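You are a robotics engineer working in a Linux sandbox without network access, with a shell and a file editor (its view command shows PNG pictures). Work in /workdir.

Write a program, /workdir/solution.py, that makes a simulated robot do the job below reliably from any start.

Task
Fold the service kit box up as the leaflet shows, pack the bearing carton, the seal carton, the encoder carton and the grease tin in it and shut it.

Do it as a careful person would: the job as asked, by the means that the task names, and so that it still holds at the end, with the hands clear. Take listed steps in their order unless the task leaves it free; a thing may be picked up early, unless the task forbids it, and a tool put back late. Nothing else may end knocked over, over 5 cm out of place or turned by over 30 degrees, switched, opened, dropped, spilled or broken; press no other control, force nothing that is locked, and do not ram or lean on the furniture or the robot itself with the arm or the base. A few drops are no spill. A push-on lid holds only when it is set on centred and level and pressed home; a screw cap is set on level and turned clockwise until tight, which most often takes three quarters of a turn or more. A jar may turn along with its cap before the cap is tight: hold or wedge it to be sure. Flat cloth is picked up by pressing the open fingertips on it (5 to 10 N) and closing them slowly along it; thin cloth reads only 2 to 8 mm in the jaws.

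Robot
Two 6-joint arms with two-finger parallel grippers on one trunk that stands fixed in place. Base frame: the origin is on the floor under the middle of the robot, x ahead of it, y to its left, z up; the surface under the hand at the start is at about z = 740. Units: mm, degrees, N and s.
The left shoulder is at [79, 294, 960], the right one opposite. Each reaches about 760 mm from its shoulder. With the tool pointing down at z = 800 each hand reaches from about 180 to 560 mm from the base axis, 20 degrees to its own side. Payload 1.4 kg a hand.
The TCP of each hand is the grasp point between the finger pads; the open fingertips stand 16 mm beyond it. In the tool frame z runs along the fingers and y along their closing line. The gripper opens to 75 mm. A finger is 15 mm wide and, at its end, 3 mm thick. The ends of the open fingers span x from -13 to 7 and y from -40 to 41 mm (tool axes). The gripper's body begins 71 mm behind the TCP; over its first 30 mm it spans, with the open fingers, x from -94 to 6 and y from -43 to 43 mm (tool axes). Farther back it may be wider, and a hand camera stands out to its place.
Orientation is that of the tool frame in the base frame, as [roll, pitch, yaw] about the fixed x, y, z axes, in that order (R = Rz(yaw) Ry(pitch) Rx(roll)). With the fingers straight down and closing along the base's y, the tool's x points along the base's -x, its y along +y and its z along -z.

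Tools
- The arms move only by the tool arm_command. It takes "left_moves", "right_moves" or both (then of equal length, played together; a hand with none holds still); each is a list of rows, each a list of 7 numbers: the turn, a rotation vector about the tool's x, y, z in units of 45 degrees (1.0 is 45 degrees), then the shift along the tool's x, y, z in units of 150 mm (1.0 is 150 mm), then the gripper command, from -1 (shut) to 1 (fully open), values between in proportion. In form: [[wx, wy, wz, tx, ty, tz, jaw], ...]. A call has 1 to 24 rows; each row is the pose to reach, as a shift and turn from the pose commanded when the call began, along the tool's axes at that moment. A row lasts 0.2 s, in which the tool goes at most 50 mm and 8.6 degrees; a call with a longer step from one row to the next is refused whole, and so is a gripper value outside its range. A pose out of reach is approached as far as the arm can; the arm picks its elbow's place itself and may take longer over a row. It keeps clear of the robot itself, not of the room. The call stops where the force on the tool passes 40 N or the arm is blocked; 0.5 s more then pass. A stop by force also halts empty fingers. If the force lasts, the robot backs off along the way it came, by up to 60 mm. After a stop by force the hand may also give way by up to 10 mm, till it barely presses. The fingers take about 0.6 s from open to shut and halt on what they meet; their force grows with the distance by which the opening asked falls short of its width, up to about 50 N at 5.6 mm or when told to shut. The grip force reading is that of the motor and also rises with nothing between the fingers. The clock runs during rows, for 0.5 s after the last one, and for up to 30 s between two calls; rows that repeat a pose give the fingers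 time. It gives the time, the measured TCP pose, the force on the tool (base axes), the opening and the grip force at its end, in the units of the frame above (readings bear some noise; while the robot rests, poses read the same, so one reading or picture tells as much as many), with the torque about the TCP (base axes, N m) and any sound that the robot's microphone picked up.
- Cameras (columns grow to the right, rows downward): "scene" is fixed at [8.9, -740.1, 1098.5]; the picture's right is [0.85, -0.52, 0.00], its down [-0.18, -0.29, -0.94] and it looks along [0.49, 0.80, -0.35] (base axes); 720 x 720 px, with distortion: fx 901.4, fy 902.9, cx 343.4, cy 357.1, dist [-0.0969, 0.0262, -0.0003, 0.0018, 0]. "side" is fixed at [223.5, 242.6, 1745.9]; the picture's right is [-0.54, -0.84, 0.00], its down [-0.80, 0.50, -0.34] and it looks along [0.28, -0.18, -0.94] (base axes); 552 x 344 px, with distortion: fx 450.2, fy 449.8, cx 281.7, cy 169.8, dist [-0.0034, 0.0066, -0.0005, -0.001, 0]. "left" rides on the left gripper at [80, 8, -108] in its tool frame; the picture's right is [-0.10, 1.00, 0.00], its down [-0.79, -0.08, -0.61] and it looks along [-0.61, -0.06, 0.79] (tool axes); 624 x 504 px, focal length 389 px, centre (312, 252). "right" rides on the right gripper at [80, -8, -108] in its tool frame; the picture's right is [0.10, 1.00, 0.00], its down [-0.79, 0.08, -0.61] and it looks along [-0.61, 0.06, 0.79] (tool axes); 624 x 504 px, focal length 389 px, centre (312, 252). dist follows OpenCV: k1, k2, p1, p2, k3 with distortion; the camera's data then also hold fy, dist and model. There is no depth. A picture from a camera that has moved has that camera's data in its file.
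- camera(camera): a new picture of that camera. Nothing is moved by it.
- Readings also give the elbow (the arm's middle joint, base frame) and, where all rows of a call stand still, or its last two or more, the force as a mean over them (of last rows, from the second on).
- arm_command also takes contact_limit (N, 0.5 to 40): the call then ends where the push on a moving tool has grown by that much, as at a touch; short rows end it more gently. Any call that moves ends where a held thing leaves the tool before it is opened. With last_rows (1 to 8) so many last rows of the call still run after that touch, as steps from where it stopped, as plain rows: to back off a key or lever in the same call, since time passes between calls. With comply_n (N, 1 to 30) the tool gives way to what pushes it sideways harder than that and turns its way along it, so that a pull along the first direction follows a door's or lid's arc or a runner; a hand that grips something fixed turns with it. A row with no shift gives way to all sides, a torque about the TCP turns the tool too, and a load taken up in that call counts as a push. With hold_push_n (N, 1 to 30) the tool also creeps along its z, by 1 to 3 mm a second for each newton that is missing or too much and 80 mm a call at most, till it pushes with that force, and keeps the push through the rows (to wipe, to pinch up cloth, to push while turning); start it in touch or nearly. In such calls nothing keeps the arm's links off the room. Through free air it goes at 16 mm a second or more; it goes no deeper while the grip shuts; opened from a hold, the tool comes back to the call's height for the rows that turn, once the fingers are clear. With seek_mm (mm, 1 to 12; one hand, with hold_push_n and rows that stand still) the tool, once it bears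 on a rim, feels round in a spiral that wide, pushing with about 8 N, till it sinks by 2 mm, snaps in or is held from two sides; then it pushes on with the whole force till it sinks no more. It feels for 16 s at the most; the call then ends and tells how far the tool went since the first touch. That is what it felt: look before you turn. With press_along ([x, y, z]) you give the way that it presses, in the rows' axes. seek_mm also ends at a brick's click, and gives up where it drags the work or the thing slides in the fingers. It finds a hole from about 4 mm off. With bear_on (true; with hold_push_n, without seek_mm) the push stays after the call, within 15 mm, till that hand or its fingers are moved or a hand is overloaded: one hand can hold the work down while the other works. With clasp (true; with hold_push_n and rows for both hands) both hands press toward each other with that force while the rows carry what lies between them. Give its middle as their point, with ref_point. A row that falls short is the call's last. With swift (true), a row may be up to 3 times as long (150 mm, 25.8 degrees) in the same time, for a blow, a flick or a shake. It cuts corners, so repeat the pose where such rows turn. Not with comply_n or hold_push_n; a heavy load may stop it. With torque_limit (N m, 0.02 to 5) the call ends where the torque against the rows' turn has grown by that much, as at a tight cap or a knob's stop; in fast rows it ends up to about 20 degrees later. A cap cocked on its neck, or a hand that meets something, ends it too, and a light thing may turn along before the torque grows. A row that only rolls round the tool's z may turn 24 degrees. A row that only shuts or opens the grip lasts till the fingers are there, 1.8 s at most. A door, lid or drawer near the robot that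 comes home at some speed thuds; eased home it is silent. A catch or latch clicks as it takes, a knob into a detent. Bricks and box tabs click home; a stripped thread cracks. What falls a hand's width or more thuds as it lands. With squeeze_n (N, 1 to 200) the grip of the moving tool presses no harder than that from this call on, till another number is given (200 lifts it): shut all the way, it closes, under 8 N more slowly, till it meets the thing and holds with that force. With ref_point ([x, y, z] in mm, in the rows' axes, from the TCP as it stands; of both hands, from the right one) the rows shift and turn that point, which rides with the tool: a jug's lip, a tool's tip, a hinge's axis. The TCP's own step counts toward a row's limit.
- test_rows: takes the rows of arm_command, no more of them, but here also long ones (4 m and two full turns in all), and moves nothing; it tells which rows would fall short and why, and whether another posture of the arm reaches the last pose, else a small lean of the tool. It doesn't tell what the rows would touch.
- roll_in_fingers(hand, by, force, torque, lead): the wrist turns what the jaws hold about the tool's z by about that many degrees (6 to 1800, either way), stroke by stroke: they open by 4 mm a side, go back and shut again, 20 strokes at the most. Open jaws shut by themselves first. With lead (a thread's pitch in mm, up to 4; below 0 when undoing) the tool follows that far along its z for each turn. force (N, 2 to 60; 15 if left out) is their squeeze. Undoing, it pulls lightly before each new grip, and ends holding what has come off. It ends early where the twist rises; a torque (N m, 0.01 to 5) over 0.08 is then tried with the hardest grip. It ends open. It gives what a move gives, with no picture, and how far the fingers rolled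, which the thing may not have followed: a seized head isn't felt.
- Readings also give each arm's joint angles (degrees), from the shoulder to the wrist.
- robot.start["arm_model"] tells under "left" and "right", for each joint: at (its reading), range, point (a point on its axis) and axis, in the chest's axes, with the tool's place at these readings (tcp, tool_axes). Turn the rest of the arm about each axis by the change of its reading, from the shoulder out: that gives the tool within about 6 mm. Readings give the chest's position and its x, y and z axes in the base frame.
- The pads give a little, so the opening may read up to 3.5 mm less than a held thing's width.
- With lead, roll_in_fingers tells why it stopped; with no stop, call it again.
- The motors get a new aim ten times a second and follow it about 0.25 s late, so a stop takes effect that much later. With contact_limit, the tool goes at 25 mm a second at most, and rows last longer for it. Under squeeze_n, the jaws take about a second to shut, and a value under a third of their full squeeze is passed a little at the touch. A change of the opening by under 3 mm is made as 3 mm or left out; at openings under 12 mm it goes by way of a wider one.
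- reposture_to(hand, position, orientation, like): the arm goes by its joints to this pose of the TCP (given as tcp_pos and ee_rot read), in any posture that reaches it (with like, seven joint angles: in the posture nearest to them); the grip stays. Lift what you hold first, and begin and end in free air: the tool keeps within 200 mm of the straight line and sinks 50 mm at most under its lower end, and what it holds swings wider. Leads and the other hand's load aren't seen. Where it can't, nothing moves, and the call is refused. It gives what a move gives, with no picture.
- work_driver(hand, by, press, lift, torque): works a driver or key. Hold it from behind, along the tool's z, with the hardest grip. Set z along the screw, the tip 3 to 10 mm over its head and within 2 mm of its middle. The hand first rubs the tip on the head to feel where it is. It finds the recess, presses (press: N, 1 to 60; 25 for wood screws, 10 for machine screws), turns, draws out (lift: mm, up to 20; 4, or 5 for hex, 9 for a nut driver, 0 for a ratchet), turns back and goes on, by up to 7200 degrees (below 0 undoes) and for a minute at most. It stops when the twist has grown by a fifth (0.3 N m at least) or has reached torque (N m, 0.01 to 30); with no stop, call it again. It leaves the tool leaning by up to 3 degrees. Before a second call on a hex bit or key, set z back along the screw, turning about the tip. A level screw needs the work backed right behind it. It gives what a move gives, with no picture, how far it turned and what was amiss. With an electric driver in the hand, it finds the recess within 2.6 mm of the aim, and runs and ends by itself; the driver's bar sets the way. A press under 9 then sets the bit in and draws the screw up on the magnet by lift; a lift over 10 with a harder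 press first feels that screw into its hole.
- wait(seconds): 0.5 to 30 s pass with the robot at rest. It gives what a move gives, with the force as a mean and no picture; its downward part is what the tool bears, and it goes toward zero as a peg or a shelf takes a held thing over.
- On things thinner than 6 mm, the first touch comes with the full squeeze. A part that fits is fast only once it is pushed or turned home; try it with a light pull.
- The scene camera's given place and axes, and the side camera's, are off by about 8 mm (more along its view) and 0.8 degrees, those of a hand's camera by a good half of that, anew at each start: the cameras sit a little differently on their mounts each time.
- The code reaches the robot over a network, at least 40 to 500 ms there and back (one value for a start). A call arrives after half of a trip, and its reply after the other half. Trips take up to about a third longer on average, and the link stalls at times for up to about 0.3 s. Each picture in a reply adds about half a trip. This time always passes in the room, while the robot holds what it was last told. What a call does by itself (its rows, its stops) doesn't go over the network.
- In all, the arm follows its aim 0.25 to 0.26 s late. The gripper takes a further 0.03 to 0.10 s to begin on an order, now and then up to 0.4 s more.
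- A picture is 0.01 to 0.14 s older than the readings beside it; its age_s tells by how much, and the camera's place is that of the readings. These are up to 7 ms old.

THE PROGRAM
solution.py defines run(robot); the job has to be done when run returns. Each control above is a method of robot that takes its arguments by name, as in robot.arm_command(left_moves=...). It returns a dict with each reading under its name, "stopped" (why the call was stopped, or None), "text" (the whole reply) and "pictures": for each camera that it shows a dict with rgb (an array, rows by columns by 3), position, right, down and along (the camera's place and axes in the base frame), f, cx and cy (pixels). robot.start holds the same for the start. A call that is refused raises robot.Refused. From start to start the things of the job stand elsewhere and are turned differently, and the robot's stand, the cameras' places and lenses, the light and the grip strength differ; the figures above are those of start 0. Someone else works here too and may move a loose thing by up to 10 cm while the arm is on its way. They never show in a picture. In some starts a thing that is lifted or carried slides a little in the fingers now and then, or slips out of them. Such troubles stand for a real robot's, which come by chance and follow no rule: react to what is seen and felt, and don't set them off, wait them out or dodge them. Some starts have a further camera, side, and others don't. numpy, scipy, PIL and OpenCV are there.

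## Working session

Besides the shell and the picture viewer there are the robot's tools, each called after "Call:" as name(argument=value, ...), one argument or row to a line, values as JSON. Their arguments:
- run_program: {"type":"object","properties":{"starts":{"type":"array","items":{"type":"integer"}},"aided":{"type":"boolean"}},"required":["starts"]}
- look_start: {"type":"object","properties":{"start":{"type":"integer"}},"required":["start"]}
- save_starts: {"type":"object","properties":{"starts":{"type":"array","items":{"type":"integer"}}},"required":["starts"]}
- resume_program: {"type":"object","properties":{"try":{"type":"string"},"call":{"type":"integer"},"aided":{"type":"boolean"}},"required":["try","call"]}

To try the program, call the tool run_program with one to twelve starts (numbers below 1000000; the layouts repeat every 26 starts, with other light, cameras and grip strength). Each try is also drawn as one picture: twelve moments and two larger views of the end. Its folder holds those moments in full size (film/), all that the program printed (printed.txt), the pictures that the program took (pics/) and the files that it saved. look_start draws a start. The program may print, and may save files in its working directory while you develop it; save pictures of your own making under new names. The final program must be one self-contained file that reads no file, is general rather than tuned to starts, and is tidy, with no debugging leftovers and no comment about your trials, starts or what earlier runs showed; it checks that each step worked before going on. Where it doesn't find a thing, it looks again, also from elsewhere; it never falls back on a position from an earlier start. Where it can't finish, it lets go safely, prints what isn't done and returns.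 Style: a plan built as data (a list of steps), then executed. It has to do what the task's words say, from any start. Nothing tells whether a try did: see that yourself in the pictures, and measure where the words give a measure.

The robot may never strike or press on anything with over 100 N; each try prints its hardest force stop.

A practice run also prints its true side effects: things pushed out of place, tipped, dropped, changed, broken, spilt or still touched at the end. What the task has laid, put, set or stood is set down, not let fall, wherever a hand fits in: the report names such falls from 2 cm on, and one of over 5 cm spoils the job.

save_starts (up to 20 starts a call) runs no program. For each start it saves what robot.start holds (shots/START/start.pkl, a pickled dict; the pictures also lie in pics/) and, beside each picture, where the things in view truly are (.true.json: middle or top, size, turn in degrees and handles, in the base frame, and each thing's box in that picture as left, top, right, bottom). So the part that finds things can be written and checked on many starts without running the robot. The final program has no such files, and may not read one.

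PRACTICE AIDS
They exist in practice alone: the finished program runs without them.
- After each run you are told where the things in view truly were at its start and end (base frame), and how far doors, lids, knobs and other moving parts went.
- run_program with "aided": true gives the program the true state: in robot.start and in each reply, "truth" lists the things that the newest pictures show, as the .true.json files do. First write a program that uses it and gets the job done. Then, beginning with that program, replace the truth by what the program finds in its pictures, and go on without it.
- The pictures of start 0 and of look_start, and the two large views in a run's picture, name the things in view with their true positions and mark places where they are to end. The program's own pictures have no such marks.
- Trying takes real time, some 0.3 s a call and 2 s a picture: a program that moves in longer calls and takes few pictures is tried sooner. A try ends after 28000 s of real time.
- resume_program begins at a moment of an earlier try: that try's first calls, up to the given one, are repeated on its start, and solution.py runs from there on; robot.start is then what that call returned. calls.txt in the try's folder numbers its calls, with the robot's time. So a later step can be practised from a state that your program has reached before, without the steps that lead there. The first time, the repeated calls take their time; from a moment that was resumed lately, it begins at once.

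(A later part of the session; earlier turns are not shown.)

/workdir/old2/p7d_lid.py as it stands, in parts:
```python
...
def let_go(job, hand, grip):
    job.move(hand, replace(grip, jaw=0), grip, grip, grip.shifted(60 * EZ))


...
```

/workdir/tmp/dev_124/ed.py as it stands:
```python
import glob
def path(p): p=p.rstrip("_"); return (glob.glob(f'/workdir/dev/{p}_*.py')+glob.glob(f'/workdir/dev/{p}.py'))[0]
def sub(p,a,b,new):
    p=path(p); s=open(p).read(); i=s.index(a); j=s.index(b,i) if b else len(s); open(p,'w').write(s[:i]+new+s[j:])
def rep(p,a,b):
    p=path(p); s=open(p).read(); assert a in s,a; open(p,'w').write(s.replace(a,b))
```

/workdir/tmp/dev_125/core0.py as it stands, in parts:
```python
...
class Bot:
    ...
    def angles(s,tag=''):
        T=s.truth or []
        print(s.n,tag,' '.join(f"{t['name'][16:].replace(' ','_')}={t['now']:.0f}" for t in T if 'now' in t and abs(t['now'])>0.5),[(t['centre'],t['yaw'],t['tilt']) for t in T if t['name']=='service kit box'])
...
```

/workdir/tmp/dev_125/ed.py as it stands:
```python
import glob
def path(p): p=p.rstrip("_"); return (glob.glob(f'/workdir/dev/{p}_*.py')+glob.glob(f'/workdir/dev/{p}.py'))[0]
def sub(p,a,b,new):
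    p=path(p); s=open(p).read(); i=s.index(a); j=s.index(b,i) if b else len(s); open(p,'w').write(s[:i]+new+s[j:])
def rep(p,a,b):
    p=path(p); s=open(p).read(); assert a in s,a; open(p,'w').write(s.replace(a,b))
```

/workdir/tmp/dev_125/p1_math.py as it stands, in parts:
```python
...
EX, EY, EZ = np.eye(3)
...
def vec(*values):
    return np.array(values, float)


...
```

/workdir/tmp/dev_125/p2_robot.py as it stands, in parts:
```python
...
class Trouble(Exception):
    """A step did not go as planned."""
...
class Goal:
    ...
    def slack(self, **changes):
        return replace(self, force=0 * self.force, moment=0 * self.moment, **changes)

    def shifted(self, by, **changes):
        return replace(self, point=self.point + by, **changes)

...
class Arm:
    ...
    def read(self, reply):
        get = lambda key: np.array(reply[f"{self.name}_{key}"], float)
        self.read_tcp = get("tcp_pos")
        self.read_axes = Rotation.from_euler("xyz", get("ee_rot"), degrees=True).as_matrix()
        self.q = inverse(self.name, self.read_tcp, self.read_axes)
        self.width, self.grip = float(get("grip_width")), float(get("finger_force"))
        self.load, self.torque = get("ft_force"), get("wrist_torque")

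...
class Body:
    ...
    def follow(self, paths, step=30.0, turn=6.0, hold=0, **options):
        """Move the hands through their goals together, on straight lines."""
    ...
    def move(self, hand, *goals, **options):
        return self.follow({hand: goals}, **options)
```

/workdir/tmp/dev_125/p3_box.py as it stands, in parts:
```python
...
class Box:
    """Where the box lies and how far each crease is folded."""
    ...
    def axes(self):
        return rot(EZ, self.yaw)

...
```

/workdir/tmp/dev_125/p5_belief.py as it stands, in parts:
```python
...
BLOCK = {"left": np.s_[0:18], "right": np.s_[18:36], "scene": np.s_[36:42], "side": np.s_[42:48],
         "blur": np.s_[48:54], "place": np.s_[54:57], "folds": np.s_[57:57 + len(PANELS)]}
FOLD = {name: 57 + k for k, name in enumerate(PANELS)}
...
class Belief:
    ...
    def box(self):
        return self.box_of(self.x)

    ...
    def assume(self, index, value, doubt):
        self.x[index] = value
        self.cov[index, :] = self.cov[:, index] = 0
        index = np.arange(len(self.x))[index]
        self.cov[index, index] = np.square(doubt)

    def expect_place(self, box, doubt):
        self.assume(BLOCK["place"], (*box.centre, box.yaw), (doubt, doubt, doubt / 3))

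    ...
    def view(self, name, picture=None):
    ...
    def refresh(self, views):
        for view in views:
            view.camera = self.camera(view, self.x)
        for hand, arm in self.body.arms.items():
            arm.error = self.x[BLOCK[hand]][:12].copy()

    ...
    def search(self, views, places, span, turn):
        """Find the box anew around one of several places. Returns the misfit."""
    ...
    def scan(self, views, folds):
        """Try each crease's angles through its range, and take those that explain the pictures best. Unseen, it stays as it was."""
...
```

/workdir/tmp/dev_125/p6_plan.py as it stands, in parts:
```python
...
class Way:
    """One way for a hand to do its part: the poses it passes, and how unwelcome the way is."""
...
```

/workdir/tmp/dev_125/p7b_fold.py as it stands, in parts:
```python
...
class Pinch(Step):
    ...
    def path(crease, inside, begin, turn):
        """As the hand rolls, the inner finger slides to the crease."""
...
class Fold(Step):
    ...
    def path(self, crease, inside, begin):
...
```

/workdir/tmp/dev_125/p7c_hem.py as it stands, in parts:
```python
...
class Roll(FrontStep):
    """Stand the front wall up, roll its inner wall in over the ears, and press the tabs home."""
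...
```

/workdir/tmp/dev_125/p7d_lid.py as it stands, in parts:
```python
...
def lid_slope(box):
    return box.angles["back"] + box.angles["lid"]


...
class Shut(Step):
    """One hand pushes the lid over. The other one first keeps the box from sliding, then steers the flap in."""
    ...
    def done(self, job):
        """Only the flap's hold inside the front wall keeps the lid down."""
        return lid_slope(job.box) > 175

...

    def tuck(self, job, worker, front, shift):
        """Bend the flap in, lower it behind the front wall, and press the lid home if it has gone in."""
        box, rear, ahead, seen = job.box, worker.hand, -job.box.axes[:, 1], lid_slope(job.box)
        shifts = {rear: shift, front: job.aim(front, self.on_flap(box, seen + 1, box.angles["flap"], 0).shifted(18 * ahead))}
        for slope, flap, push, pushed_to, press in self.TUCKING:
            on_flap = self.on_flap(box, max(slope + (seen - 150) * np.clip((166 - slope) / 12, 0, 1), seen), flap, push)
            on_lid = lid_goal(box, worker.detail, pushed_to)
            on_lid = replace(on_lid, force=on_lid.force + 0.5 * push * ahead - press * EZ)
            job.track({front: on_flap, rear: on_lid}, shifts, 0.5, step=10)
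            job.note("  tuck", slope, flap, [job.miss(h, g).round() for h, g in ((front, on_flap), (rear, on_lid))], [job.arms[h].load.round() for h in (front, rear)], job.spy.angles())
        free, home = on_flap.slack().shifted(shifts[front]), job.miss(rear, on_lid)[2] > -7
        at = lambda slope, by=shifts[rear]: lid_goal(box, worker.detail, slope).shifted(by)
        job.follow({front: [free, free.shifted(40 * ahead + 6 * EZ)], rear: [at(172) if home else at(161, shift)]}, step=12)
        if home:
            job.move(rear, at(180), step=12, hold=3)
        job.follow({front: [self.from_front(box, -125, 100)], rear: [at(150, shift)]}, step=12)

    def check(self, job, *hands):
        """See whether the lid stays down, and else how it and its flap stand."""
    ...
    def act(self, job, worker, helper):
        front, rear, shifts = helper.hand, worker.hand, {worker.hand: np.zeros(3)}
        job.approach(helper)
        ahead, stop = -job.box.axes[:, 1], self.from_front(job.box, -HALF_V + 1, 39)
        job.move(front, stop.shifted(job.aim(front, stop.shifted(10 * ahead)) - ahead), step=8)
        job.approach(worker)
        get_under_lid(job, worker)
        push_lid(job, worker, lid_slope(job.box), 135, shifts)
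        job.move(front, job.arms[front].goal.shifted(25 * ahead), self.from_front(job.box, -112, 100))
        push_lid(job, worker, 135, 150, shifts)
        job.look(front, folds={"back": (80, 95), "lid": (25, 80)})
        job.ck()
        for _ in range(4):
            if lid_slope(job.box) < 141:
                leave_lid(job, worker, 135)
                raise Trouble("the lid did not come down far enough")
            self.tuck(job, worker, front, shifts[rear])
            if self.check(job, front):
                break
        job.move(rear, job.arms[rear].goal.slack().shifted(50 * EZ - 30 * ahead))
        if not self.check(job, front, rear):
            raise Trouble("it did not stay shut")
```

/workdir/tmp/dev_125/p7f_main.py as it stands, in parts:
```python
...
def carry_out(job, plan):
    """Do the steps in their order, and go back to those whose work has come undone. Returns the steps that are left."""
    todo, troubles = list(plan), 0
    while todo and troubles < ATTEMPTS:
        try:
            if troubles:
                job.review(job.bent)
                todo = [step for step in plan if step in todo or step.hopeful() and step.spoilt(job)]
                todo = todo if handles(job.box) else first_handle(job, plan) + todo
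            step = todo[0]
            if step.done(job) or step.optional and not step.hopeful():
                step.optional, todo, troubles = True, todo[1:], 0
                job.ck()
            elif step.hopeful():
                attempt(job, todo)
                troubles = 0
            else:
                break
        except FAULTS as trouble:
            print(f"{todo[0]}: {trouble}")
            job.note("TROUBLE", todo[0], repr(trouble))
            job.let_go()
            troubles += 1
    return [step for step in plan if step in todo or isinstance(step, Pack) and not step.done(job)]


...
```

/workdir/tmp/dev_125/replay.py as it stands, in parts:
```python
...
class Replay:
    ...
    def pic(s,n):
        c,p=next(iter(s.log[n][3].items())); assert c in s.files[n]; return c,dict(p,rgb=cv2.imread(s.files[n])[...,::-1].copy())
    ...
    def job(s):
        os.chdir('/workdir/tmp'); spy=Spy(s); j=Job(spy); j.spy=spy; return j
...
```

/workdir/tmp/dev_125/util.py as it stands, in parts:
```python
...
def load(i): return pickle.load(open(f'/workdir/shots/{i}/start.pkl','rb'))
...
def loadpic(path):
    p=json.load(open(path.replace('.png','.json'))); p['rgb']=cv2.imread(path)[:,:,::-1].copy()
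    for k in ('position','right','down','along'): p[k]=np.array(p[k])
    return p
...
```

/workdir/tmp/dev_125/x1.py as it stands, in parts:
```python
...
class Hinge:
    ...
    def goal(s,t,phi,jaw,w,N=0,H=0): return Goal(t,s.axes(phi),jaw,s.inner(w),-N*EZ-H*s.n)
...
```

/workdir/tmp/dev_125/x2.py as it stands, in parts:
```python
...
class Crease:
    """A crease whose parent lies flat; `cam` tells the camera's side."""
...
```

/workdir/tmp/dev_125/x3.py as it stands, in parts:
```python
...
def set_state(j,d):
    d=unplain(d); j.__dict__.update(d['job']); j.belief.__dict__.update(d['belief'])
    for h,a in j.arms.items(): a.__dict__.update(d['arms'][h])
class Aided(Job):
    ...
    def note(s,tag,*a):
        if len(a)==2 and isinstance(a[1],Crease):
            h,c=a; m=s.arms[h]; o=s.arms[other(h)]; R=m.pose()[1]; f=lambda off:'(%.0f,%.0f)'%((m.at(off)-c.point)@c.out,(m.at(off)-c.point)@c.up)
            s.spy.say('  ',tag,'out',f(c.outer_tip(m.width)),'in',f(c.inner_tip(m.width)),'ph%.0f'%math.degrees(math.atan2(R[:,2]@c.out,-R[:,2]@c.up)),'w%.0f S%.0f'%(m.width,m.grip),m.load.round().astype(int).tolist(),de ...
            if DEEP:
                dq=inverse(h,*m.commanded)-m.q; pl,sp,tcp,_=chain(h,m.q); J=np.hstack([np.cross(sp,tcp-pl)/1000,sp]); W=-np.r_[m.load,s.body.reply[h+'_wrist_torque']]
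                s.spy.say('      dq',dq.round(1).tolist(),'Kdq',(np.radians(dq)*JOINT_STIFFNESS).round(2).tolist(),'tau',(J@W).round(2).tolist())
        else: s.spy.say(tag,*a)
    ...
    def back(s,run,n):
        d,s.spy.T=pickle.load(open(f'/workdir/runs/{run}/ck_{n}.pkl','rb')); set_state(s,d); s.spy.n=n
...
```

```bash
cd /workdir; cat > tmp/d8.py <<'EOF'
__name__='x'
exec(open('/workdir/dev/replay.py').read())
import re
def test(j,views):
    b=j.belief; x,c=b.x.copy(),b.cov.copy(); out=[]
    m=b.follow(views[::2] if len(views)>2 else views,{"front":(30,95)},2.0); out.append((round(j.box.angles['front']),round(m,2)))
    b.x,b.cov=x.copy(),c.copy(); b.refresh(views)
    m=b.follow(views,{"front":(30,95)},2.0); out.append((round(j.box.angles['front']),round(m,2)))
    return out
shut=None
for d in sorted(glob.glob('/workdir/runs/126_start*'))+sorted(glob.glob('/workdir/runs/124_start*')):
    run=os.path.basename(d)
    if 'LEFT []' not in open(d+'/trace.txt').read(): continue
    R=Replay(run); j=R.job()
    ns=sorted(int(re.findall(r'look_(\d+)',f)[0]) for f in glob.glob(d+'/look_*.pkl'))
    for n in ns[::-1]:
        st,cams,kw,T,n1=pickle.load(open(f'{d}/look_{n}.pkl','rb'))
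        if set(cams)=={'left','right'}: break
    set_state(j,st)
    views=[j.belief.view(*R.pic(k)) for k in range(n+1,n1+1) if k in R.files]
    j.belief.follow(views,kw['folds'],2.0); shut=j.box
    print(run,[v.name for v in views],round(lid_slope(j.box)),test(j,views),flush=True)
R.start=util.load(126%26); R.start['truth']=[]
P='/workdir/runs/127_start126/pics/'
for c in list(R.start['pictures']):
    if os.path.exists(P+f'000_{c}.png'): R.start['pictures'][c]=util.loadpic(P+f'000_{c}.png')
j=R.job(); b=j.belief
b.x[BLOCK['folds']]=list(shut.angles.values()); b.expect_place(Box(vec(470,-120),-15),25)
b.assume([FOLD['back'],FOLD['lid'],FOLD['flap']],(32,0,65),4)
vs=[b.view(n.split('_')[1],util.loadpic(P+n+'.png')) for n in ('1100_scene','1101_side','1121_left')]
print(b.search(vs[:2],[j.box],100,24),'first attempt',j.box.centre,j.box.yaw)
b.x[BLOCK['folds']]=list(shut.angles.values()); b.expect_place(Box(vec(500,-141),-4),3)
views=[b.view(n.split('_')[1],util.loadpic(P+n+'.png')) for n in ('1620_right','1621_left','1622_scene')]
print(b.follow(views,{"back": (70, 95), "lid": (35, 95)},2.0),j.box.centre,j.box.yaw,lid_slope(j.box),test(j,views))
EOF
time python3 tmp/d8.py
```

```text
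126_start106 ['right', 'left', 'scene'] 179 [(87, np.float64(0.0)), (88, np.float64(0.0))]
126_start111 ['left', 'right', 'scene'] 179 [(86, np.float64(0.0)), (88, np.float64(0.01))]
126_start116 ['right', 'left', 'scene'] 179 [(88, np.float64(0.0)), (89, np.float64(0.0))]
126_start117 ['right', 'left', 'scene'] 179 [(90, np.float64(0.03)), (88, np.float64(0.02))]
126_start118 ['right', 'left', 'scene'] 179 [(87, np.float64(0.0)), (89, np.float64(0.01))]
126_start120 ['right', 'left', 'scene'] 179 [(87, np.float64(0.0)), (88, np.float64(0.0))]
126_start121 ['right', 'left', 'scene'] 179 [(87, np.float64(0.0)), (88, np.float64(0.0))]
126_start122 ['right', 'left', 'scene'] 179 [(87, np.float64(0.0)), (88, np.float64(0.0))]
126_start123 ['right', 'left', 'scene'] 179 [(87, np.float64(0.0)), (88, np.float64(0.0))]
126_start124 ['right', 'left', 'scene'] 179 [(91, np.float64(0.03)), (89, np.float64(0.02))]
126_start125 ['right', 'left', 'scene'] 179 [(88, np.float64(0.03)), (88, np.float64(0.02))]
124_start103 ['right', 'left', 'scene'] 179 [(89, np.float64(0.01)), (89, np.float64(0.0))]
124_start78 ['right', 'left', 'scene'] 179 [(87, np.float64(0.0)), (87, np.float64(0.0))]
124_start81 ['right', 'left', 'scene'] 179 [(88, np.float64(0.0)), (88, np.float64(0.0))]
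124_start86 ['right', 'left', 'scene'] 179 [(86, np.float64(0.0)), (87, np.float64(0.0))]
124_start88 ['left', 'right', 'scene'] 179 [(87, np.float64(0.0)), (88, np.float64(0.0))]
124_start89 ['right', 'left', 'scene'] 183 [(89, np.float64(0.02)), (87, np.float64(0.0))]
124_start91 ['right', 'left', 'scene'] 179 [(87, np.float64(0.0)), (88, np.float64(0.0))]
124_start92 ['right', 'left', 'scene'] 179 [(87, np.float64(0.0)), (88, np.float64(0.0))]
124_start93 ['right', 'left', 'scene'] 179 [(89, np.float64(0.02)), (89, np.float64(0.02))]
124_start95 ['right', 'left', 'scene'] 179 [(87, np.float64(0.0)), (87, np.float64(0.0))]
0.0 first attempt [465.9 -45.1] 14.39825442408507
0.3890675241157556 [ 498.8 -140.6] -4.134618297105333 107.52369042613255 [(34, np.float64(0.35)), (34, np.float64(0.42))]
real	3m18.377s
user	3m22.601s
sys	0m12.660s
```

```bash
cd /workdir; for r in 126_start120 123_start63; do sed -n '/== shut lid/,$p' runs/$r/trace.txt | sed 's/array(//g; s/)//g; s/s-=.*ba=/ba=/; s/ lbe=[0-9]*//; s/ rbe=[0-9]*//; s/ [lr]fe=[0-9]*//g; s/ [lr]s=[0-9]*//g; s/ wt=.*//; s/  */ /g; s/\.,/,/g' | grep -v "tuck 15[34] \(88\|100\)" | cut -c1-170 | sed -n 9,48p; done
```

```text
1006 slope 135 [-1. 2. -5.] [2. 0. 2.] llw=94 l=44 lf=68 bw=90 rlw=92 fw=90
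1008 slope 144 [-1. 3. -6.] [-5. 3. 4.] llw=94 l=53 lf=68 bw=90 rlw=92 fw=90
1009 slope 150 [-2. 3. -6.] [-0. 1. 2.] llw=94 l=60 lf=68 bw=90 rlw=92 fw=90
1011 look r ba,li [[1, 2, 0]] [(82, 1, (303, 1] box 432,-1,14 d(-8,-2,0.1 ba=90 li=60 w-=94 w+=92 fl=68 t=1776/2896/3.8
1011 CHECKPOINT 1011
1015 tuck 152 76 [[ 0, -1, -2.], [-1, 0, 2.]] [[-0, -1, 0.], [0, 0, 2.]] llw=94 l=62 lf=75 bw=90 rlw=92 fw=90
1018 tuck 154 108 [[ 6, -10, -7.], [ 0, 0, -0.]] [[ 6, -4, -0.], [0, 3, 2.]] llw=94 l=64 lf=124 bw=87 rlw=92 fw=90
1019 tuck 154 108 [[ 8, -8, 1.], [ 0, 0, -2.]] [[-2, -2, -0.], [0, 3, 2.]] llw=94 l=63 lf=124 bw=88 rlw=92 fw=90
1020 tuck 158 108 [[ 3, -6, -1.], [ 0, 2, -3.]] [[-2, -1, 0.], [-2, 4, 2.]] llw=94 l=63 lf=122 bw=90 rlw=92 fw=90
1021 tuck 162 107 [[ 1, -4, -1.], [ 1, -0, -6.]] [[-4, -0, 0.], [-3, 4, 4.]] llw=94 l=64 lf=116 bw=90 rlw=92 fw=90
1022 tuck 166 104 [[ 1, -2, 2.], [ 0, -1, -6.]] [[ 6, -1, -1.], [-1, 4, 8.]] llw=94 l=67 lf=111 bw=90 rlw=92 fw=90
1023 tuck 168 103 [[ 1, -1, 3.], [ 0, -1, -6.]] [[-1, -1, -2.], [-6, 7, 12.]] llw=94 l=68 lf=110 bw=90 rlw=92 fw=90
1024 tuck 171 96 [[-1, 5, 3.], [-2, 2, -8.]] [[-5, 3, -0.], [-5, 6, 13.]] llw=94 l=68 lf=108 bw=90 rlw=92 fw=90
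1028 look r ba,li [[1, 10, 0]] [(65, 6, (322, 0] box 436,-10,14 d(-8,2,0.6 ba=86 li=70 w-=94 w+=92 fl=72(+18 t=1797/2927/6.1
1030 look r fl [[1, 2, 0]] [(73, 3, (315, 0] box 436,-12,13 d(-8,-0,0.3 ba=86 li=70 w-=94 w+=92 fl=72 t=1797/2936/2.3
1034 tuck 152 76 [[ 0, -1, 0.], [ 4, -4, 9.]] [[ 3, -2, 0.], [-2, 3, 1.]] llw=94 l=67 lf=77 bw=90 rlw=92 fw=90
1037 tuck 154 108 [[ 5, -10, -7.], [3, 4, 0.]] [[ 1, -3, 0.], [ 3, 1, -2.]] llw=94 l=69 lf=120 bw=85 rlw=92 fw=90
1038 tuck 154 108 [[ 6, -9, -0.], [ 2, 1, -2.]] [[-2, -1, -0.], [-4, 3, 2.]] llw=94 l=67 lf=118 bw=85 rlw=92 fw=90
1039 tuck 158 108 [[ 5, -5, -1.], [ 2, 1, -4.]] [[-3, -0, 1.], [-4, 2, 3.]] llw=94 l=68 lf=116 bw=86 rlw=92 fw=90
1040 tuck 162 107 [[ 5, -3, 1.], [ 1, 1, -5.]] [[-5, -1, 2.], [-6, 4, 1.]] llw=94 l=67 lf=115 bw=89 rlw=92 fw=90
1041 tuck 166 104 [[ 2, -1, 2.], [ 0, 0, -5.]] [[ 2, -0, -2.], [-5, 4, 7.]] llw=94 l=68 lf=114 bw=90 rlw=92 fw=90
1042 tuck 168 103 [[ 2, -1, 3.], [-1, 0, -6.]] [[ 2, 0, -2.], [-2, 5, 9.]] llw=94 l=68 lf=113 bw=90 rlw=92 fw=90
1043 tuck 171 96 [[-2, 4, 3.], [-5, 3, -9.]] [[-7, 2, 0.], [-2, 3, 10.]] llw=94 l=69 lf=110 bw=90 rlw=92 fw=90
1047 look r ba,li [[-3, 11, 0]] [(61, 10, (311, 0] box 442,-23,13 d(-10,0,0.9 ba=86 li=70 w-=94 w+=92 fl=72(+15 t=1822/2975/6.3
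1049 look r fl [[-1, 2, 0]] [(65, 0, (306, 0] box 444,-25,13 d(-8,-2,0.5 ba=86 li=70 w-=94 w+=92 fl=72 t=1822/2990/2.9
1052 tuck 152 76 [[ 2, -1, 2.], [ 8, -4, 11.]] [[ 8, -2, -2.], [-4, 2, 2.]] llw=94 l=68 lf=75 bw=90 rlw=92 fw=90
1055 tuck 154 108 [[ 6, -10, -6.], [2, 2, 1.]] [[-4, -2, 0.], [ 4, -1, -0.]] llw=94 l=69 lf=119 bw=85 rlw=92 fw=90
1056 tuck 154 108 [[ 6, -9, -2.], [ 2, 1, -0.]] [[-3, -1, 0.], [-4, 3, 3.]] llw=94 l=69 lf=119 bw=85 rlw=92 fw=90
1057 tuck 158 108 [[ 2, -6, -2.], [ 3, 0, -3.]] [[-3, 0, -0.], [-4, 3, 3.]] llw=94 l=69 lf=115 bw=86 rlw=92 fw=90
1058 tuck 162 107 [[ 1, -3, 1.], [ 1, 0, -3.]] [[-4, -0, -0.], [-7, 5, 4.]] llw=94 l=69 lf=114 bw=89 rlw=92 fw=90
1059 tuck 166 104 [[-1, -0, -1.], [-0, -1, -0.]] [[-4, -1, 0.], [-3, 3, 4.]] llw=94 l=73 lf=110 bw=90 rlw=92 fw=90
1060 tuck 168 103 [[-2, 2, -1.], [ 0, -3, 7.]] [[-7, -0, 2.], [-3, 2, 3.]] llw=94 l=85 lf=92 bw=87 rlw=92 fw=90
1061 tuck 171 96 [[-3, 2, 0.], [-0, -4, 8.]] [[ 7, -0, -0.], [-3, 0, 4.]] llw=94 l=89 lf=90 bw=88 rlw=92 fw=90
1066 look r ba,li [[-3, -2, 0]] [(132, 0, (339, 0] box 445,-22,14 d(-8,-0,0.5 ba=88(+3 li=94(-6 w-=94 w+=92 fl=85(+3 t=1850/3028/6.4
1070 look rl ba,li [[0, 0, 0], [2, -2, 0]] [(154, 0, (122, 0, (387, 0] box 444,-22,14 d(-9,0,0.7 ba=88 li=94(-3 w-=94 w+=92 fl=85(+3 t=1858/3066/9.0
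1070 CHECKPOINT 1070
1070 LEFT []
1033 slope 135 [ 2. -7. 7.] [ 0. 5. -0.] llw=88 fw=90
1035 slope 144 [ 2. -4. 5.] [-5. 5. 2.] llw=88 fw=90
1036 slope 150 [ 2. -2. 2.] [1. 2. 3.] llw=88 fw=90
1039 look r ba,li [[6, 28, 0]] [(54, 0, (255, 0, (504, 0] box 434,-31,13 d(-1,-2,-0.7 ba=90 li=41(+3 w-=88 w+=90 fl=70 t=1886/2986/5.9
1039 CHECKPOINT 1039
1043 tuck 152 76 [[-1, 1, -4.], [-3, -3, -2.]] [[ 6, -2, 0.], [-4, 7, 5.]] llw=88 fw=90
1046 tuck 154 108 [[ 8, -13, -5.], [-2, 8, -8.]] [[-7, -4, 0.], [2, 2, 4.]] llw=88 fw=90
1047 tuck 154 108 [[ 7, -10, -2.], [-2, 8, -8.]] [[-7, -3, -0.], [1, 3, 5.]] llw=88 fw=90
1048 tuck 158 108 [[ 2, -7, -4.], [-2, 8, -7.]] [[-5, -1, 1.], [-0, 3, 5.]] llw=88 fw=90
1049 tuck 162 107 [[-2, -7, -5.], [-2, 8, -7.]] [[-5, -1, 2.], [-1, 1, 4.]] llw=88 fw=90
1050 tuck 166 104 [[-2, -3, -2.], [-1, 4, -3.]] [[-5, -2, 3.], [-3, 2, 6.]] llw=88 fw=90
1051 tuck 168 103 [[-2, -3, -1.], [-2, 2, -4.]] [[ 2, -1, 1.], [-3, 2, 5.]] llw=88 fw=90
1052 tuck 171 96 [[-4, 6, 5.], [-1, 3, -4.]] [[2, 1, 0.], [-2, 0, 8.]] llw=88 fw=90
1058 look r ba,li [[2, 37, 0]] [(35, 7, (230, 0, (494, 1] box 440,-68,14 d(-2,-1,0.2 ba=83 li=56 w-=88 w+=90 fl=72 t=1914/3021/8.9
1060 look r fl [[-1, 2, 0]] [(40, 0, (246, 0] box 442,-69,14 d(-0,-2,0.4 ba=83 li=56 w-=88 w+=90 fl=72 t=1914/3027/1.8
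1063 tuck 152 76 [[-2, 1, -1.], [ 1, -3, 5.]] [[ 4, -2, -1.], [-2, 3, 2.]] llw=88 fw=90
1066 tuck 154 108 [[ 4, -13, -9.], [1, 2, 1.]] [[-5, -3, 2.], [-1, 3, -1.]] llw=88 fw=90
1067 tuck 154 108 [[ 4, -9, -2.], [ 1, 1, -0.]] [[-3, 0, 1.], [-2, 3, 1.]] llw=88 fw=90
1068 tuck 158 108 [[ 2, -6, -2.], [ 1, 2, -3.]] [[-3, -0, 1.], [-0, 2, 1.]] llw=88 fw=90
1069 tuck 162 107 [[ 2, -6, -4.], [ 1, 4, -5.]] [[-6, 0, 1.], [-1, 3, 3.]] llw=88 fw=90
1070 tuck 166 104 [[ 2, -6, -2.], [-1, 5, -7.]] [[-2, -2, 0.], [-6, 6, 7.]] llw=88 fw=90
1071 tuck 168 103 [[ 2, -5, -1.], [-1, 6, -8.]] [[-1, -1, 0.], [-5, 4, 4.]] llw=88 fw=90
1072 tuck 171 96 [[-2, 8, 8.], [-2, 4, -8.]] [[-4, 0, 0.], [-1, 1, 6.]] llw=88 fw=90
1077 look r ba,li [[0, 39, 0]] [(35, 9, (233, 0, (426, 2] box 451,-107,15 d(-1,-0,-0.3 ba=81 li=58 w-=88 w+=90 fl=89 t=1944/3057/9.5
1079 look r fl [[-1, 3, 0]] [(42, 1, (231, 0] box 452,-110,15 d(0,-3,-0.0 ba=81 li=58 w-=88 w+=90 fl=89(-34 t=1944/3066/2.5
1083 tuck 152 76 [[27, 0, -9.], [ 3, -4, 7.]] [[ 7, -2, 0.], [-3, 5, 1.]] llw=88 fw=90
1086 tuck 154 108 [[ 8, -2, -7.], [-5, -1, 0.]] [[-9, -6, 3.], [1, 3, 1.]] llw=88 fw=90
1087 tuck 154 108 [[ 6, -2, -6.], [-4, -2, -0.]] [[ 0, -6, 3.], [2, 3, 1.]] llw=88 fw=90
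1088 tuck 158 108 [[ 4, -4, -6.], [-3, -4, -1.]] [[-9, -6, 5.], [2, 3, 2.]] llw=88 fw=90
1089 tuck 162 107 [[ 4, -7, -23.], [-0, -4, -0.]] [[-2, -7, 10.], [0, 6, 3.]] llw=88 fw=90
1090 tuck 166 104 [[ 5, -9, -33.], [ 0, -5, -3.]] [[-4, -7, 15.], [-5, 11, 8.]] llw=88 fw=90
1091 tuck 168 103 [[ 5, -9, -33.], [ 1, -6, -4.]] [[ 3, -8, 15.], [-5, 13, 11.]] llw=88 fw=90
1092 tuck 171 96 [[ 4, -8, -28.], [ 0, -5, -6.]] [[-6, -4, 14.], [-4, 14, 15.]] llw=88 fw=90
1098 look r ba,li [[-16, 22, 0]] [(104, 7, (246, 0, (394, 0] box 475,-126,14 d(-1,-2,0.2 ba=84 li=67 w-=88 w+=90 fl=88 t=1980/3106/11.1
1100 look r fl [[0, 0, 0]] [(106, 5, (245, 0] box 475,-126,14 d(-1,-2,0.2 ba=84 li=67 w-=88 w+=90 fl=88(-18 t=1980/3113/2.2
1104 tuck 152 76 [[ 36, -7, -15.], [6, 2, 7.]] [[ 7, -2, -2.], [-8, 5, 2.]] llw=88 fw=90
1107 tuck 154 108 [[ 8, -13, -5.], [ 3, 4, -0.]] [[-4, -1, 0.], [-3, 2, 0.]] llw=88 fw=90
1108 tuck 154 108 [[ 6, -12, -2.], [ 2, 2, -2.]] [[-5, 1, 0.], [-3, 2, 1.]] llw=88 fw=90
1109 tuck 158 108 [[ 3, -8, -2.], [ 2, 2, -6.]] [[-5, -0, 1.], [-3, 3, 2.]] llw=88 fw=90
1110 tuck 162 107 [[ 1, -4, -2.], [ 0, 2, -6.]] [[-7, 1, 1.], [-3, 3, 3.]] llw=88 fw=90
```

```bash
cd /workdir; cat dev/mk.sh; cat tmp/full.txt; echo ----; sed -n '/^def run/,$p' runs/119_start8/solution.py | tail -45; grep -n "def resume" -A22 dev/dbg.py dev/x*.py | head -60; ls runs/126_start120/ck_1011.pkl; sed -n 1005,1014p runs/126_start120/calls.txt
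```

```text
cd /workdir; (cat dev/p1_math.py dev/p1b_shape.py dev/p2_robot.py dev/p3_box.py dev/p4_see.py dev/p5_belief.py dev/p5b_find.py dev/p6_plan.py dev/p7*.py dev/dbg.py dev/x3.py; echo; echo "def work(job):"; sed 's/^/    /'; cat <<G
def run(robot):
    spy=Spy(robot); job=Aided(spy)
    try: work(job)
    except Trouble as e: spy.say('TROUBLE',e)
    finally: spy.dump()
G
) > solution.py
job.survey()
job.spy.say('LEFT',[str(s) for s in carry_out(job,make_plan(job))])
job.let_go()
----
def run(robot):
    spy=Spy(robot); job=Aided(spy)
    try: work(job)
    except Trouble as e: spy.say('TROUBLE',e)
    finally: spy.dump()
runs/126_start120/ck_1011.pkl
1005 1771.5 s arm_command
1006 1772.4 s arm_command
1007 1773.7 s arm_command
1008 1774.6 s arm_command
1009 1775.5 s arm_command
1010 1775.6 s camera
1011 1776.2 s camera
1012 1780.7 s arm_command
1013 1781.6 s arm_command
1014 1782.6 s arm_command
```

```bash
cd /workdir; sed -n '/^def work/,$p' runs/119_start8/solution.py; echo; sed -n '/^def work/,$p' runs/120_start*/solution.py 2>/dev/null | head -30; grep -n "def restore\|def ck\|def set_state\|def get_state" -A14 dev/dbg.py dev/x3.py | cut -c1-220 | head -70; cat dev/r.sh
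```

```text
def work(job):
    run={8:('116_start8',1075),14:('116_start14',940),11:('116_start11',934)}
    p=job.body.robot.r.start['right_tcp_pos']
    import pickle as P
    best=min(run.values(),key=lambda r:np.linalg.norm(P.load(open(f'/workdir/runs/{r[0]}/ck_{r[1]}.pkl','rb'))[0]['arms']['right']['read_tcp']-p))
    job.back(*best)
    from_step(job,'shut lid',1,3)
def run(robot):
    spy=Spy(robot); job=Aided(spy)
    try: work(job)
    except Trouble as e: spy.say('TROUBLE',e)
    finally: spy.dump()

def work(job):
    job.survey()
    plan=make_plan(job)
    job.spy.say('LEFT',[str(s) for s in carry_out(job,plan[:3])])
    job.review(dict.fromkeys(("back ear+", "back ear-"), (-5, 105)))
    job.let_go()
def run(robot):
    spy=Spy(robot); job=Aided(spy)
    try: work(job)
    except Trouble as e: spy.say('TROUBLE',e)
    finally: spy.dump()
import math
import re
from contextlib import suppress
from dataclasses import dataclass, field, fields, replace
from functools import partial
from itertools import product

import cv2
import numpy as np
from scipy.spatial.transform import Rotation

EX, EY, EZ = np.eye(3)
HANDS = ("left", "right")


# ---------------------------------------------------------------- geometry

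def vec(*values):
    return np.array(values, float)
dev/x3.py:15:def set_state(j,d):
dev/x3.py-16-    d=unplain(d); j.__dict__.update(d['job']); j.belief.__dict__.update(d['belief'])
dev/x3.py-17-    for h,a in j.arms.items(): a.__dict__.update(d['arms'][h])
dev/x3.py-18-class Aided(Job):
dev/x3.py-19-    def __init__(s,spy):
dev/x3.py-20-        if not {'left','right'}<=set(spy.start.get('pictures') or {}): spy.start=pickle.load(open('/workdir/shots/17/start.pkl','rb'))
dev/x3.py-21-        super().__init__(spy); s.spy=spy; s.t0=time.time()
dev/x3.py-22-    def compare(s):
dev/x3.py-23-        T=s.spy.T; b=s.box
dev/x3.py-24-        if '' not in T: return 'box %.0f,%.0f,%.1f '%(*b.centre,b.yaw)+' '.join('%s=%.0f'%(SHORT[n],b.angles[n]) for n in TRUE if b.angles[n]>1.5)
dev/x3.py-25-        t=T['']; out='box %.0f,%.0f,%.0f d(%.0f,%.0f,%.1f) '%(*b.centre,b.yaw,*(b.centre-t['centre'][:2]),wrap(2*(b.yaw-t['yaw']))/2)
dev/x3.py-26-        for n in TRUE:
dev/x3.py-27-            v=T.get(TRUE[n],{'now':0})['now']
dev/x3.py-28-            if max(v,b.angles[n])>1.5: out+='%s=%.0f%s '%(SHORT[n],v,'(%+.0f)'%(b.angles[n]-v) if abs(b.angles[n]-v)>2.5 else '')
dev/x3.py-29-        return out
--
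dev/x3.py:53:    def ck(s): pickle.dump((state(s),s.spy.T),open(f'ck_{s.spy.n}.pkl','wb')); s.spy.say('CHECKPOINT',s.spy.n)
dev/x3.py-54-    def back(s,run,n):
dev/x3.py-55-        d,s.spy.T=pickle.load(open(f'/workdir/runs/{run}/ck_{n}.pkl','rb')); set_state(s,d); s.spy.n=n
dev/x3.py-56-def from_step(job,name,count=99,attempts=1):
dev/x3.py-57-    global ATTEMPTS, effort
dev/x3.py-58-    ATTEMPTS=attempts; keep=effort; effort=lambda *a:(0,None); plan=make_plan(job); effort=keep
dev/x3.py-59-    job.spy.say('LEFT',[str(s) for s in carry_out(job,plan[[str(s) for s in plan].index(name):][:count])])
#!/bin/bash
C=170 bash /workdir/dev/t.sh $1 $2 $3 | sed -E 's/ (ls|rs|lfe)=[0-9]+//g; s/ \| \[[-0-9,]*\]//; s/ [0-9]+mm [0-9]+°//; s/ @.*//' | grep -v CHECKP
```

```bash
cd /workdir; cp -r dev tmp/dev_127; cat > tmp/e2.py <<'EOF'
from ed import *
rep('p7d','''    def tuck(self, job, worker, front, shift):
        """Bend the flap in, lower it behind the front wall, and press the lid home if it has gone in."""
''','''    def tuck(self, job, worker, front, shift, deeper):
        """Bend the flap in, lower it behind the front wall, and press the lid home if it has gone in.
        On its way down the flap is held in by `deeper` degrees more, so that its edge clears the wall's top."""
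''')
rep('p7d','''            on_flap = self.on_flap(box, max(slope + (seen - 150) * np.clip((166 - slope) / 12, 0, 1), seen), flap, push)
''','''            flap += deeper * (slope > 155)
            on_flap = self.on_flap(box, max(slope + (seen - 150) * np.clip((166 - slope) / 12, 0, 1), seen), flap, push)
''')
rep('p7d','''        for _ in range(4):
            if lid_slope''','''        for deeper in (0, 8, 13, 4):
            if lid_slope''')
rep('p7d','''self.tuck(job, worker, front, shifts[rear])''','''self.tuck(job, worker, front, shifts[rear], deeper)''')
rep('p7d','''            raise Trouble("it did not stay shut")''','''            raise Trouble("it did not stay shut")
        job.belief.scan([job.belief.view(camera) for camera in (front, rear, "scene")], {"front": (30, 95)})''')
rep('p7f','''isinstance(step, Pack) and not step.done(job)]''','''isinstance(step, (Roll, Pack)) and not step.done(job)]''')
EOF
cd dev; PYTHONPATH=. python3 ../tmp/e2.py; cd ..
cat > tmp/res.txt <<'EOF'
job.back('126_start120',1011)
step=Shut("lid",90); worker=Way('left',[],0,Crease(job.box,'back',0,-1,10)); shift=vec(-2,3,-6)
for deeper in (8,13):
    job.note('DEEPER',deeper)
    step.tuck(job,worker,'right',shift,deeper)
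    if step.check(job,'right'): break
job.move('left', job.arms['left'].goal.slack().shifted(50*EZ+30*job.box.axes[:,1]))
job.note(step.check(job,'right','left'))
job.belief.scan([job.belief.view(camera) for camera in ('right','left',"scene")], {"front": (30, 95)})
job.note('front',job.box.angles['front'],Roll("inner",100,90).done(job))
job.let_go()
EOF
bash dev/mk.sh < tmp/res.txt; python3 -c "import solution"; grep -n "track(\|def track" dev/p7d_lid.py; python3 - <<'EOF'
import pickle
d=pickle.load(open('/workdir/runs/126_start120/ck_1011.pkl','rb'))[0]
print(d['arms']['left'].keys(), d['job'].keys())
EOF
```

```text
101:        job.track({way.hand: goal}, shifts, step=5 if goal.jaw > job.arms[way.hand].jaw else 20)
178:            job.track({front: on_flap, rear: on_lid}, shifts, 0.5, step=10)
dict_keys(['name', 'error', 'read_tcp', 'read_axes', 'q', 'width', 'grip', 'load', 'torque', 'commanded', 'jaw', 'goal']) dict_keys(['fixed', 'things', 'held', 'bent', 'edge', 'bare', 'unsure', 'whim', 'chance'])
```

Call:
resume_program(
  try="126_start120",
  call=1011,
  aided=true,
)

```text
start 120: the program ran to its end; ended at 1823 s after 31 calls; force stops 0; side effects: none; picture: runs/128_start120/film.png
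truly, at the start (base frame, mm): service kit box middle [457.0, -97.0, 741.0], turned 16.0 degrees; bearing carton middle [314.0, -314.0, 748.0], turned -46.0 degrees; service kit box inside top [456.0, -96.0, 743.0], turned 16.0 degrees; seal carton middle [444.0, -500.0, 748.0], turned 89.0 degrees; encoder carton middle [329.0, 366.0, 749.0], turned -92.0 degrees; grease tin middle [468.0, 282.0, 749.0], turned -173.0 degrees; service kit box left lid wing middle [295.0, 80.0, 741.0], turned to 0.0 degrees (shut 90.0, open 0.0); service kit box lid middle [399.0, 106.0, 741.0], turned to 0.0 degrees (shut 90.0, open 0.0); service kit box lid flap middle [372.0, 201.0, 741.0], turned to 0.0 degrees (shut 90.0, open 0.0); service kit box left back ear middle [314.0, -26.0, 741.0], turned to 0.0 degrees (shut 90.0, open 0.0); service kit box back wall middle [427.0, 7.0, 741.0], turned to -0.0 degrees (shut 90.0, open 0.0); service kit box right lid wing middle [501.0, 138.0, 741.0], turned to 0.0 degrees (shut 90.0, open 0.0); service kit box left side middle [343.0, -130.0, 741.0], turned to 0.0 degrees (shut 90.0, open 0.0); service kit box left front ear middle [373.0, -233.0, 741.0], turned to -0.0 degrees (shut 90.0, open 0.0); service kit box right back ear middle [541.0, 38.0, 741.0], turned to 0.0 degrees (shut 90.0, open 0.0); service kit box front wall middle [486.0, -201.0, 741.0], turned to -0.0 degrees (shut 90.0, open 0.0)
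truly, at the end (base frame, mm): service kit box middle [439.0, 1.0, 741.0], turned 14.0 degrees; bearing carton middle [406.0, -44.0, 751.0], turned 14.0 degrees; service kit box inside top [439.0, 2.0, 743.0], turned 14.0 degrees; seal carton middle [484.0, -20.0, 751.0], turned -165.0 degrees; encoder carton middle [390.0, 25.0, 752.0], turned 105.0 degrees; grease tin middle [469.0, 44.0, 752.0], turned -98.0 degrees; service kit box left front ear middle [398.0, -91.0, 768.0], turned to 89.6 degrees (shut 90.0, open 0.0); service kit box wall top middle [459.0, -75.0, 795.0], turned to 76.4 degrees (shut 90.0, open 0.0); service kit box back wall middle [419.0, 81.0, 768.0], turned to 87.8 degrees (shut 90.0, open 0.0); service kit box left back ear middle [360.0, 61.0, 768.0], turned to 89.5 degrees (shut 90.0, open 0.0); service kit box front wall middle [460.0, -79.0, 768.0], turned to 89.6 degrees (shut 90.0, open 0.0); service kit box right back ear middle [480.0, 92.0, 768.0], turned to 89.8 degrees (shut 90.0, open 0.0); service kit box inner wall middle [458.0, -72.0, 770.0], turned to 102.6 degrees (shut 90.0, open 0.0); service kit box lid flap middle [457.0, -67.0, 766.0], turned to 85.3 degrees (shut 90.0, open 0.0); service kit box left side middle [351.0, -22.0, 768.0], turned to 89.7 degrees (shut 90.0, open 0.0); service kit box left lid wing middle [355.0, -16.0, 771.0], turned to 93.6 degrees (shut 90.0, open 0.0)
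truly, parts that move: service kit box left lid wing turns from 90 (shut) to 0 (open) degrees: 0 at the start, 0 to 169.3 on the way, 93.6 at the end; service kit box lid turns from 90 (shut) to 0 (open) degrees: 0 at the start, -0.7 to 94.5 on the way, 94.5 at the end; service kit box lid flap turns from 90 (shut) to 0 (open) degrees: 0 at the start, 0 to 129.4 on the way, 85.3 at the end; service kit box left back ear turns from 90 (shut) to 0 (open) degrees: 0 at the start, -18.1 to 156.1 on the way, 89.5 at the end; service kit box back wall turns from 90 (shut) to 0 (open) degrees: -0 at the start, -2 to 90.5 on the way, 87.8 at the end; service kit box right lid wing turns from 90 (shut) to 0 (open) degrees: 0 at the start, 0 to 168.6 on the way, 91.8 at the end; service kit box left side turns from 90 (shut) to 0 (open) degrees: 0 at the start, 0 to 143.2 on the way, 89.7 at the end; service kit box left front ear turns from 90 (shut) to 0 (open) degrees: -0 at the start, -18.1 to 155.7 on the way, 89.6 at the end
```

```bash
cd /workdir; python3 dev/final.py solution.py; python3 -c "import solution"; diff tmp/final_127.py solution.py; cp solution.py tmp/final_129.py; cat runs/128_start120/trace.txt | sed 's/array(//g; s/)//g; s/s-=.*ba=/ba=/; s/ lbe=[0-9]*//; s/ rbe=[0-9]*//; s/ [lr]fe=[0-9]*//g; s/ [lr]s=[0-9]*//g; s/ wt=.*//; s/  */ /g; s/\.,/,/g' | cut -c1-170
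```

```text
undefined []
2687 lines; longest [142, 143, 145, 149, 149] over 150: 0
2359,2360c2359,2361
<     def tuck(self, job, worker, front, shift):
<         """Bend the flap in, lower it behind the front wall, and press the lid home if it has gone in."""
---
>     def tuck(self, job, worker, front, shift, deeper):
>         """Bend the flap in, lower it behind the front wall, and press the lid home if it has gone in.
>         On its way down the flap is held in by `deeper` degrees more, so that its edge clears the wall's top."""
2363a2365
>             flap += deeper * (slope > 155)
2396c2398
<         for _ in range(4):
---
>         for deeper in (0, 8, 13, 4):
2400c2402
<             self.tuck(job, worker, front, shifts[rear])
---
>             self.tuck(job, worker, front, shifts[rear], deeper)
2405a2408
>         job.belief.scan([job.belief.view(camera) for camera in (front, rear, "scene")], {"front": (30, 95)})
2673c2676
<     return [step for step in plan if step in todo or isinstance(step, Pack) and not step.done(job)]
---
>     return [step for step in plan if step in todo or isinstance(step, (Roll, Pack)) and not step.done(job)]
1011 DEEPER 8
1015 tuck 152 76 [[-0, -1, -2.], [-1, 0, 2.]] [[ 0, -1, 0.], [0, 1, 2.]] llw=94 l=62 lf=75 bw=90 rlw=92 fw=90
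1016 tuck 153 88 [[ 1, -7, -6.], [-1, -0, 2.]] [[ 1, -2, -2.], [1, 0, 3.]] llw=94 l=63 lf=95 bw=90 rlw=92 fw=90
1017 tuck 154 100 [[ 2, -8, -9.], [-1, 0, 4.]] [[ 5, -4, 0.], [-1, 2, 0.]] llw=94 l=66 lf=111 bw=88 rlw=92 fw=90
1018 tuck 154 108 [[ 6, -10, -6.], [-0, 0, -0.]] [[-5, -1, 0.], [ 3, 2, -0.]] llw=94 l=62 lf=125 bw=89 rlw=92 fw=90
1019 tuck 154 108 [[ 6, -10, -1.], [-0, -0, -2.]] [[ 8, -1, -2.], [1, 2, 2.]] llw=94 l=61 lf=126 bw=90 rlw=92 fw=90
1020 tuck 158 116 [[ 4, -4, 0.], [-0, 1, -3.]] [[-4, -1, 0.], [-1, 3, 3.]] llw=94 l=63 lf=125 bw=90 rlw=92 fw=90
1021 tuck 162 115 [[ 2, -3, 0.], [ 0, -0, -4.]] [[-4, -1, 0.], [-2, 4, 5.]] llw=94 l=66 lf=122 bw=90 rlw=92 fw=90
1022 tuck 166 112 [[-1, 0, -0.], [ 1, -2, 0.]] [[ 2, -2, 0.], [0, 3, 5.]] llw=94 l=74 lf=116 bw=90 rlw=92 fw=90
1023 tuck 168 111 [[-2, 2, 0.], [ 1, -3, 3.]] [[ 1, -2, -1.], [-3, 3, 3.]] llw=94 l=80 lf=114 bw=88 rlw=92 fw=90
1024 tuck 171 104 [[-3, 3, 1.], [ 1, -4, 3.]] [[-4, 1, -1.], [-2, 4, 8.]] llw=94 l=84 lf=106 bw=87 rlw=92 fw=90
1029 look r ba,li [[0, 0, 0]] [(119, 0, (355, 1] box 431,-0,15 d(-8,-1,0.7 ba=88(+3 li=94(-6 w-=94 w+=92 fl=85(+3 t=1794/19/6.7
1033 look rl ba,li [[0, 0, 0], [2, -2, 0]] [(143, 0, (124, 0, (398, 0] box 431,1,15 d(-8,-0,0.8 ba=88 li=94(-3 w-=94 w+=92 fl=85(+3 t=1803/28/5.0
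1033 True
1036 front 87.5 True
```

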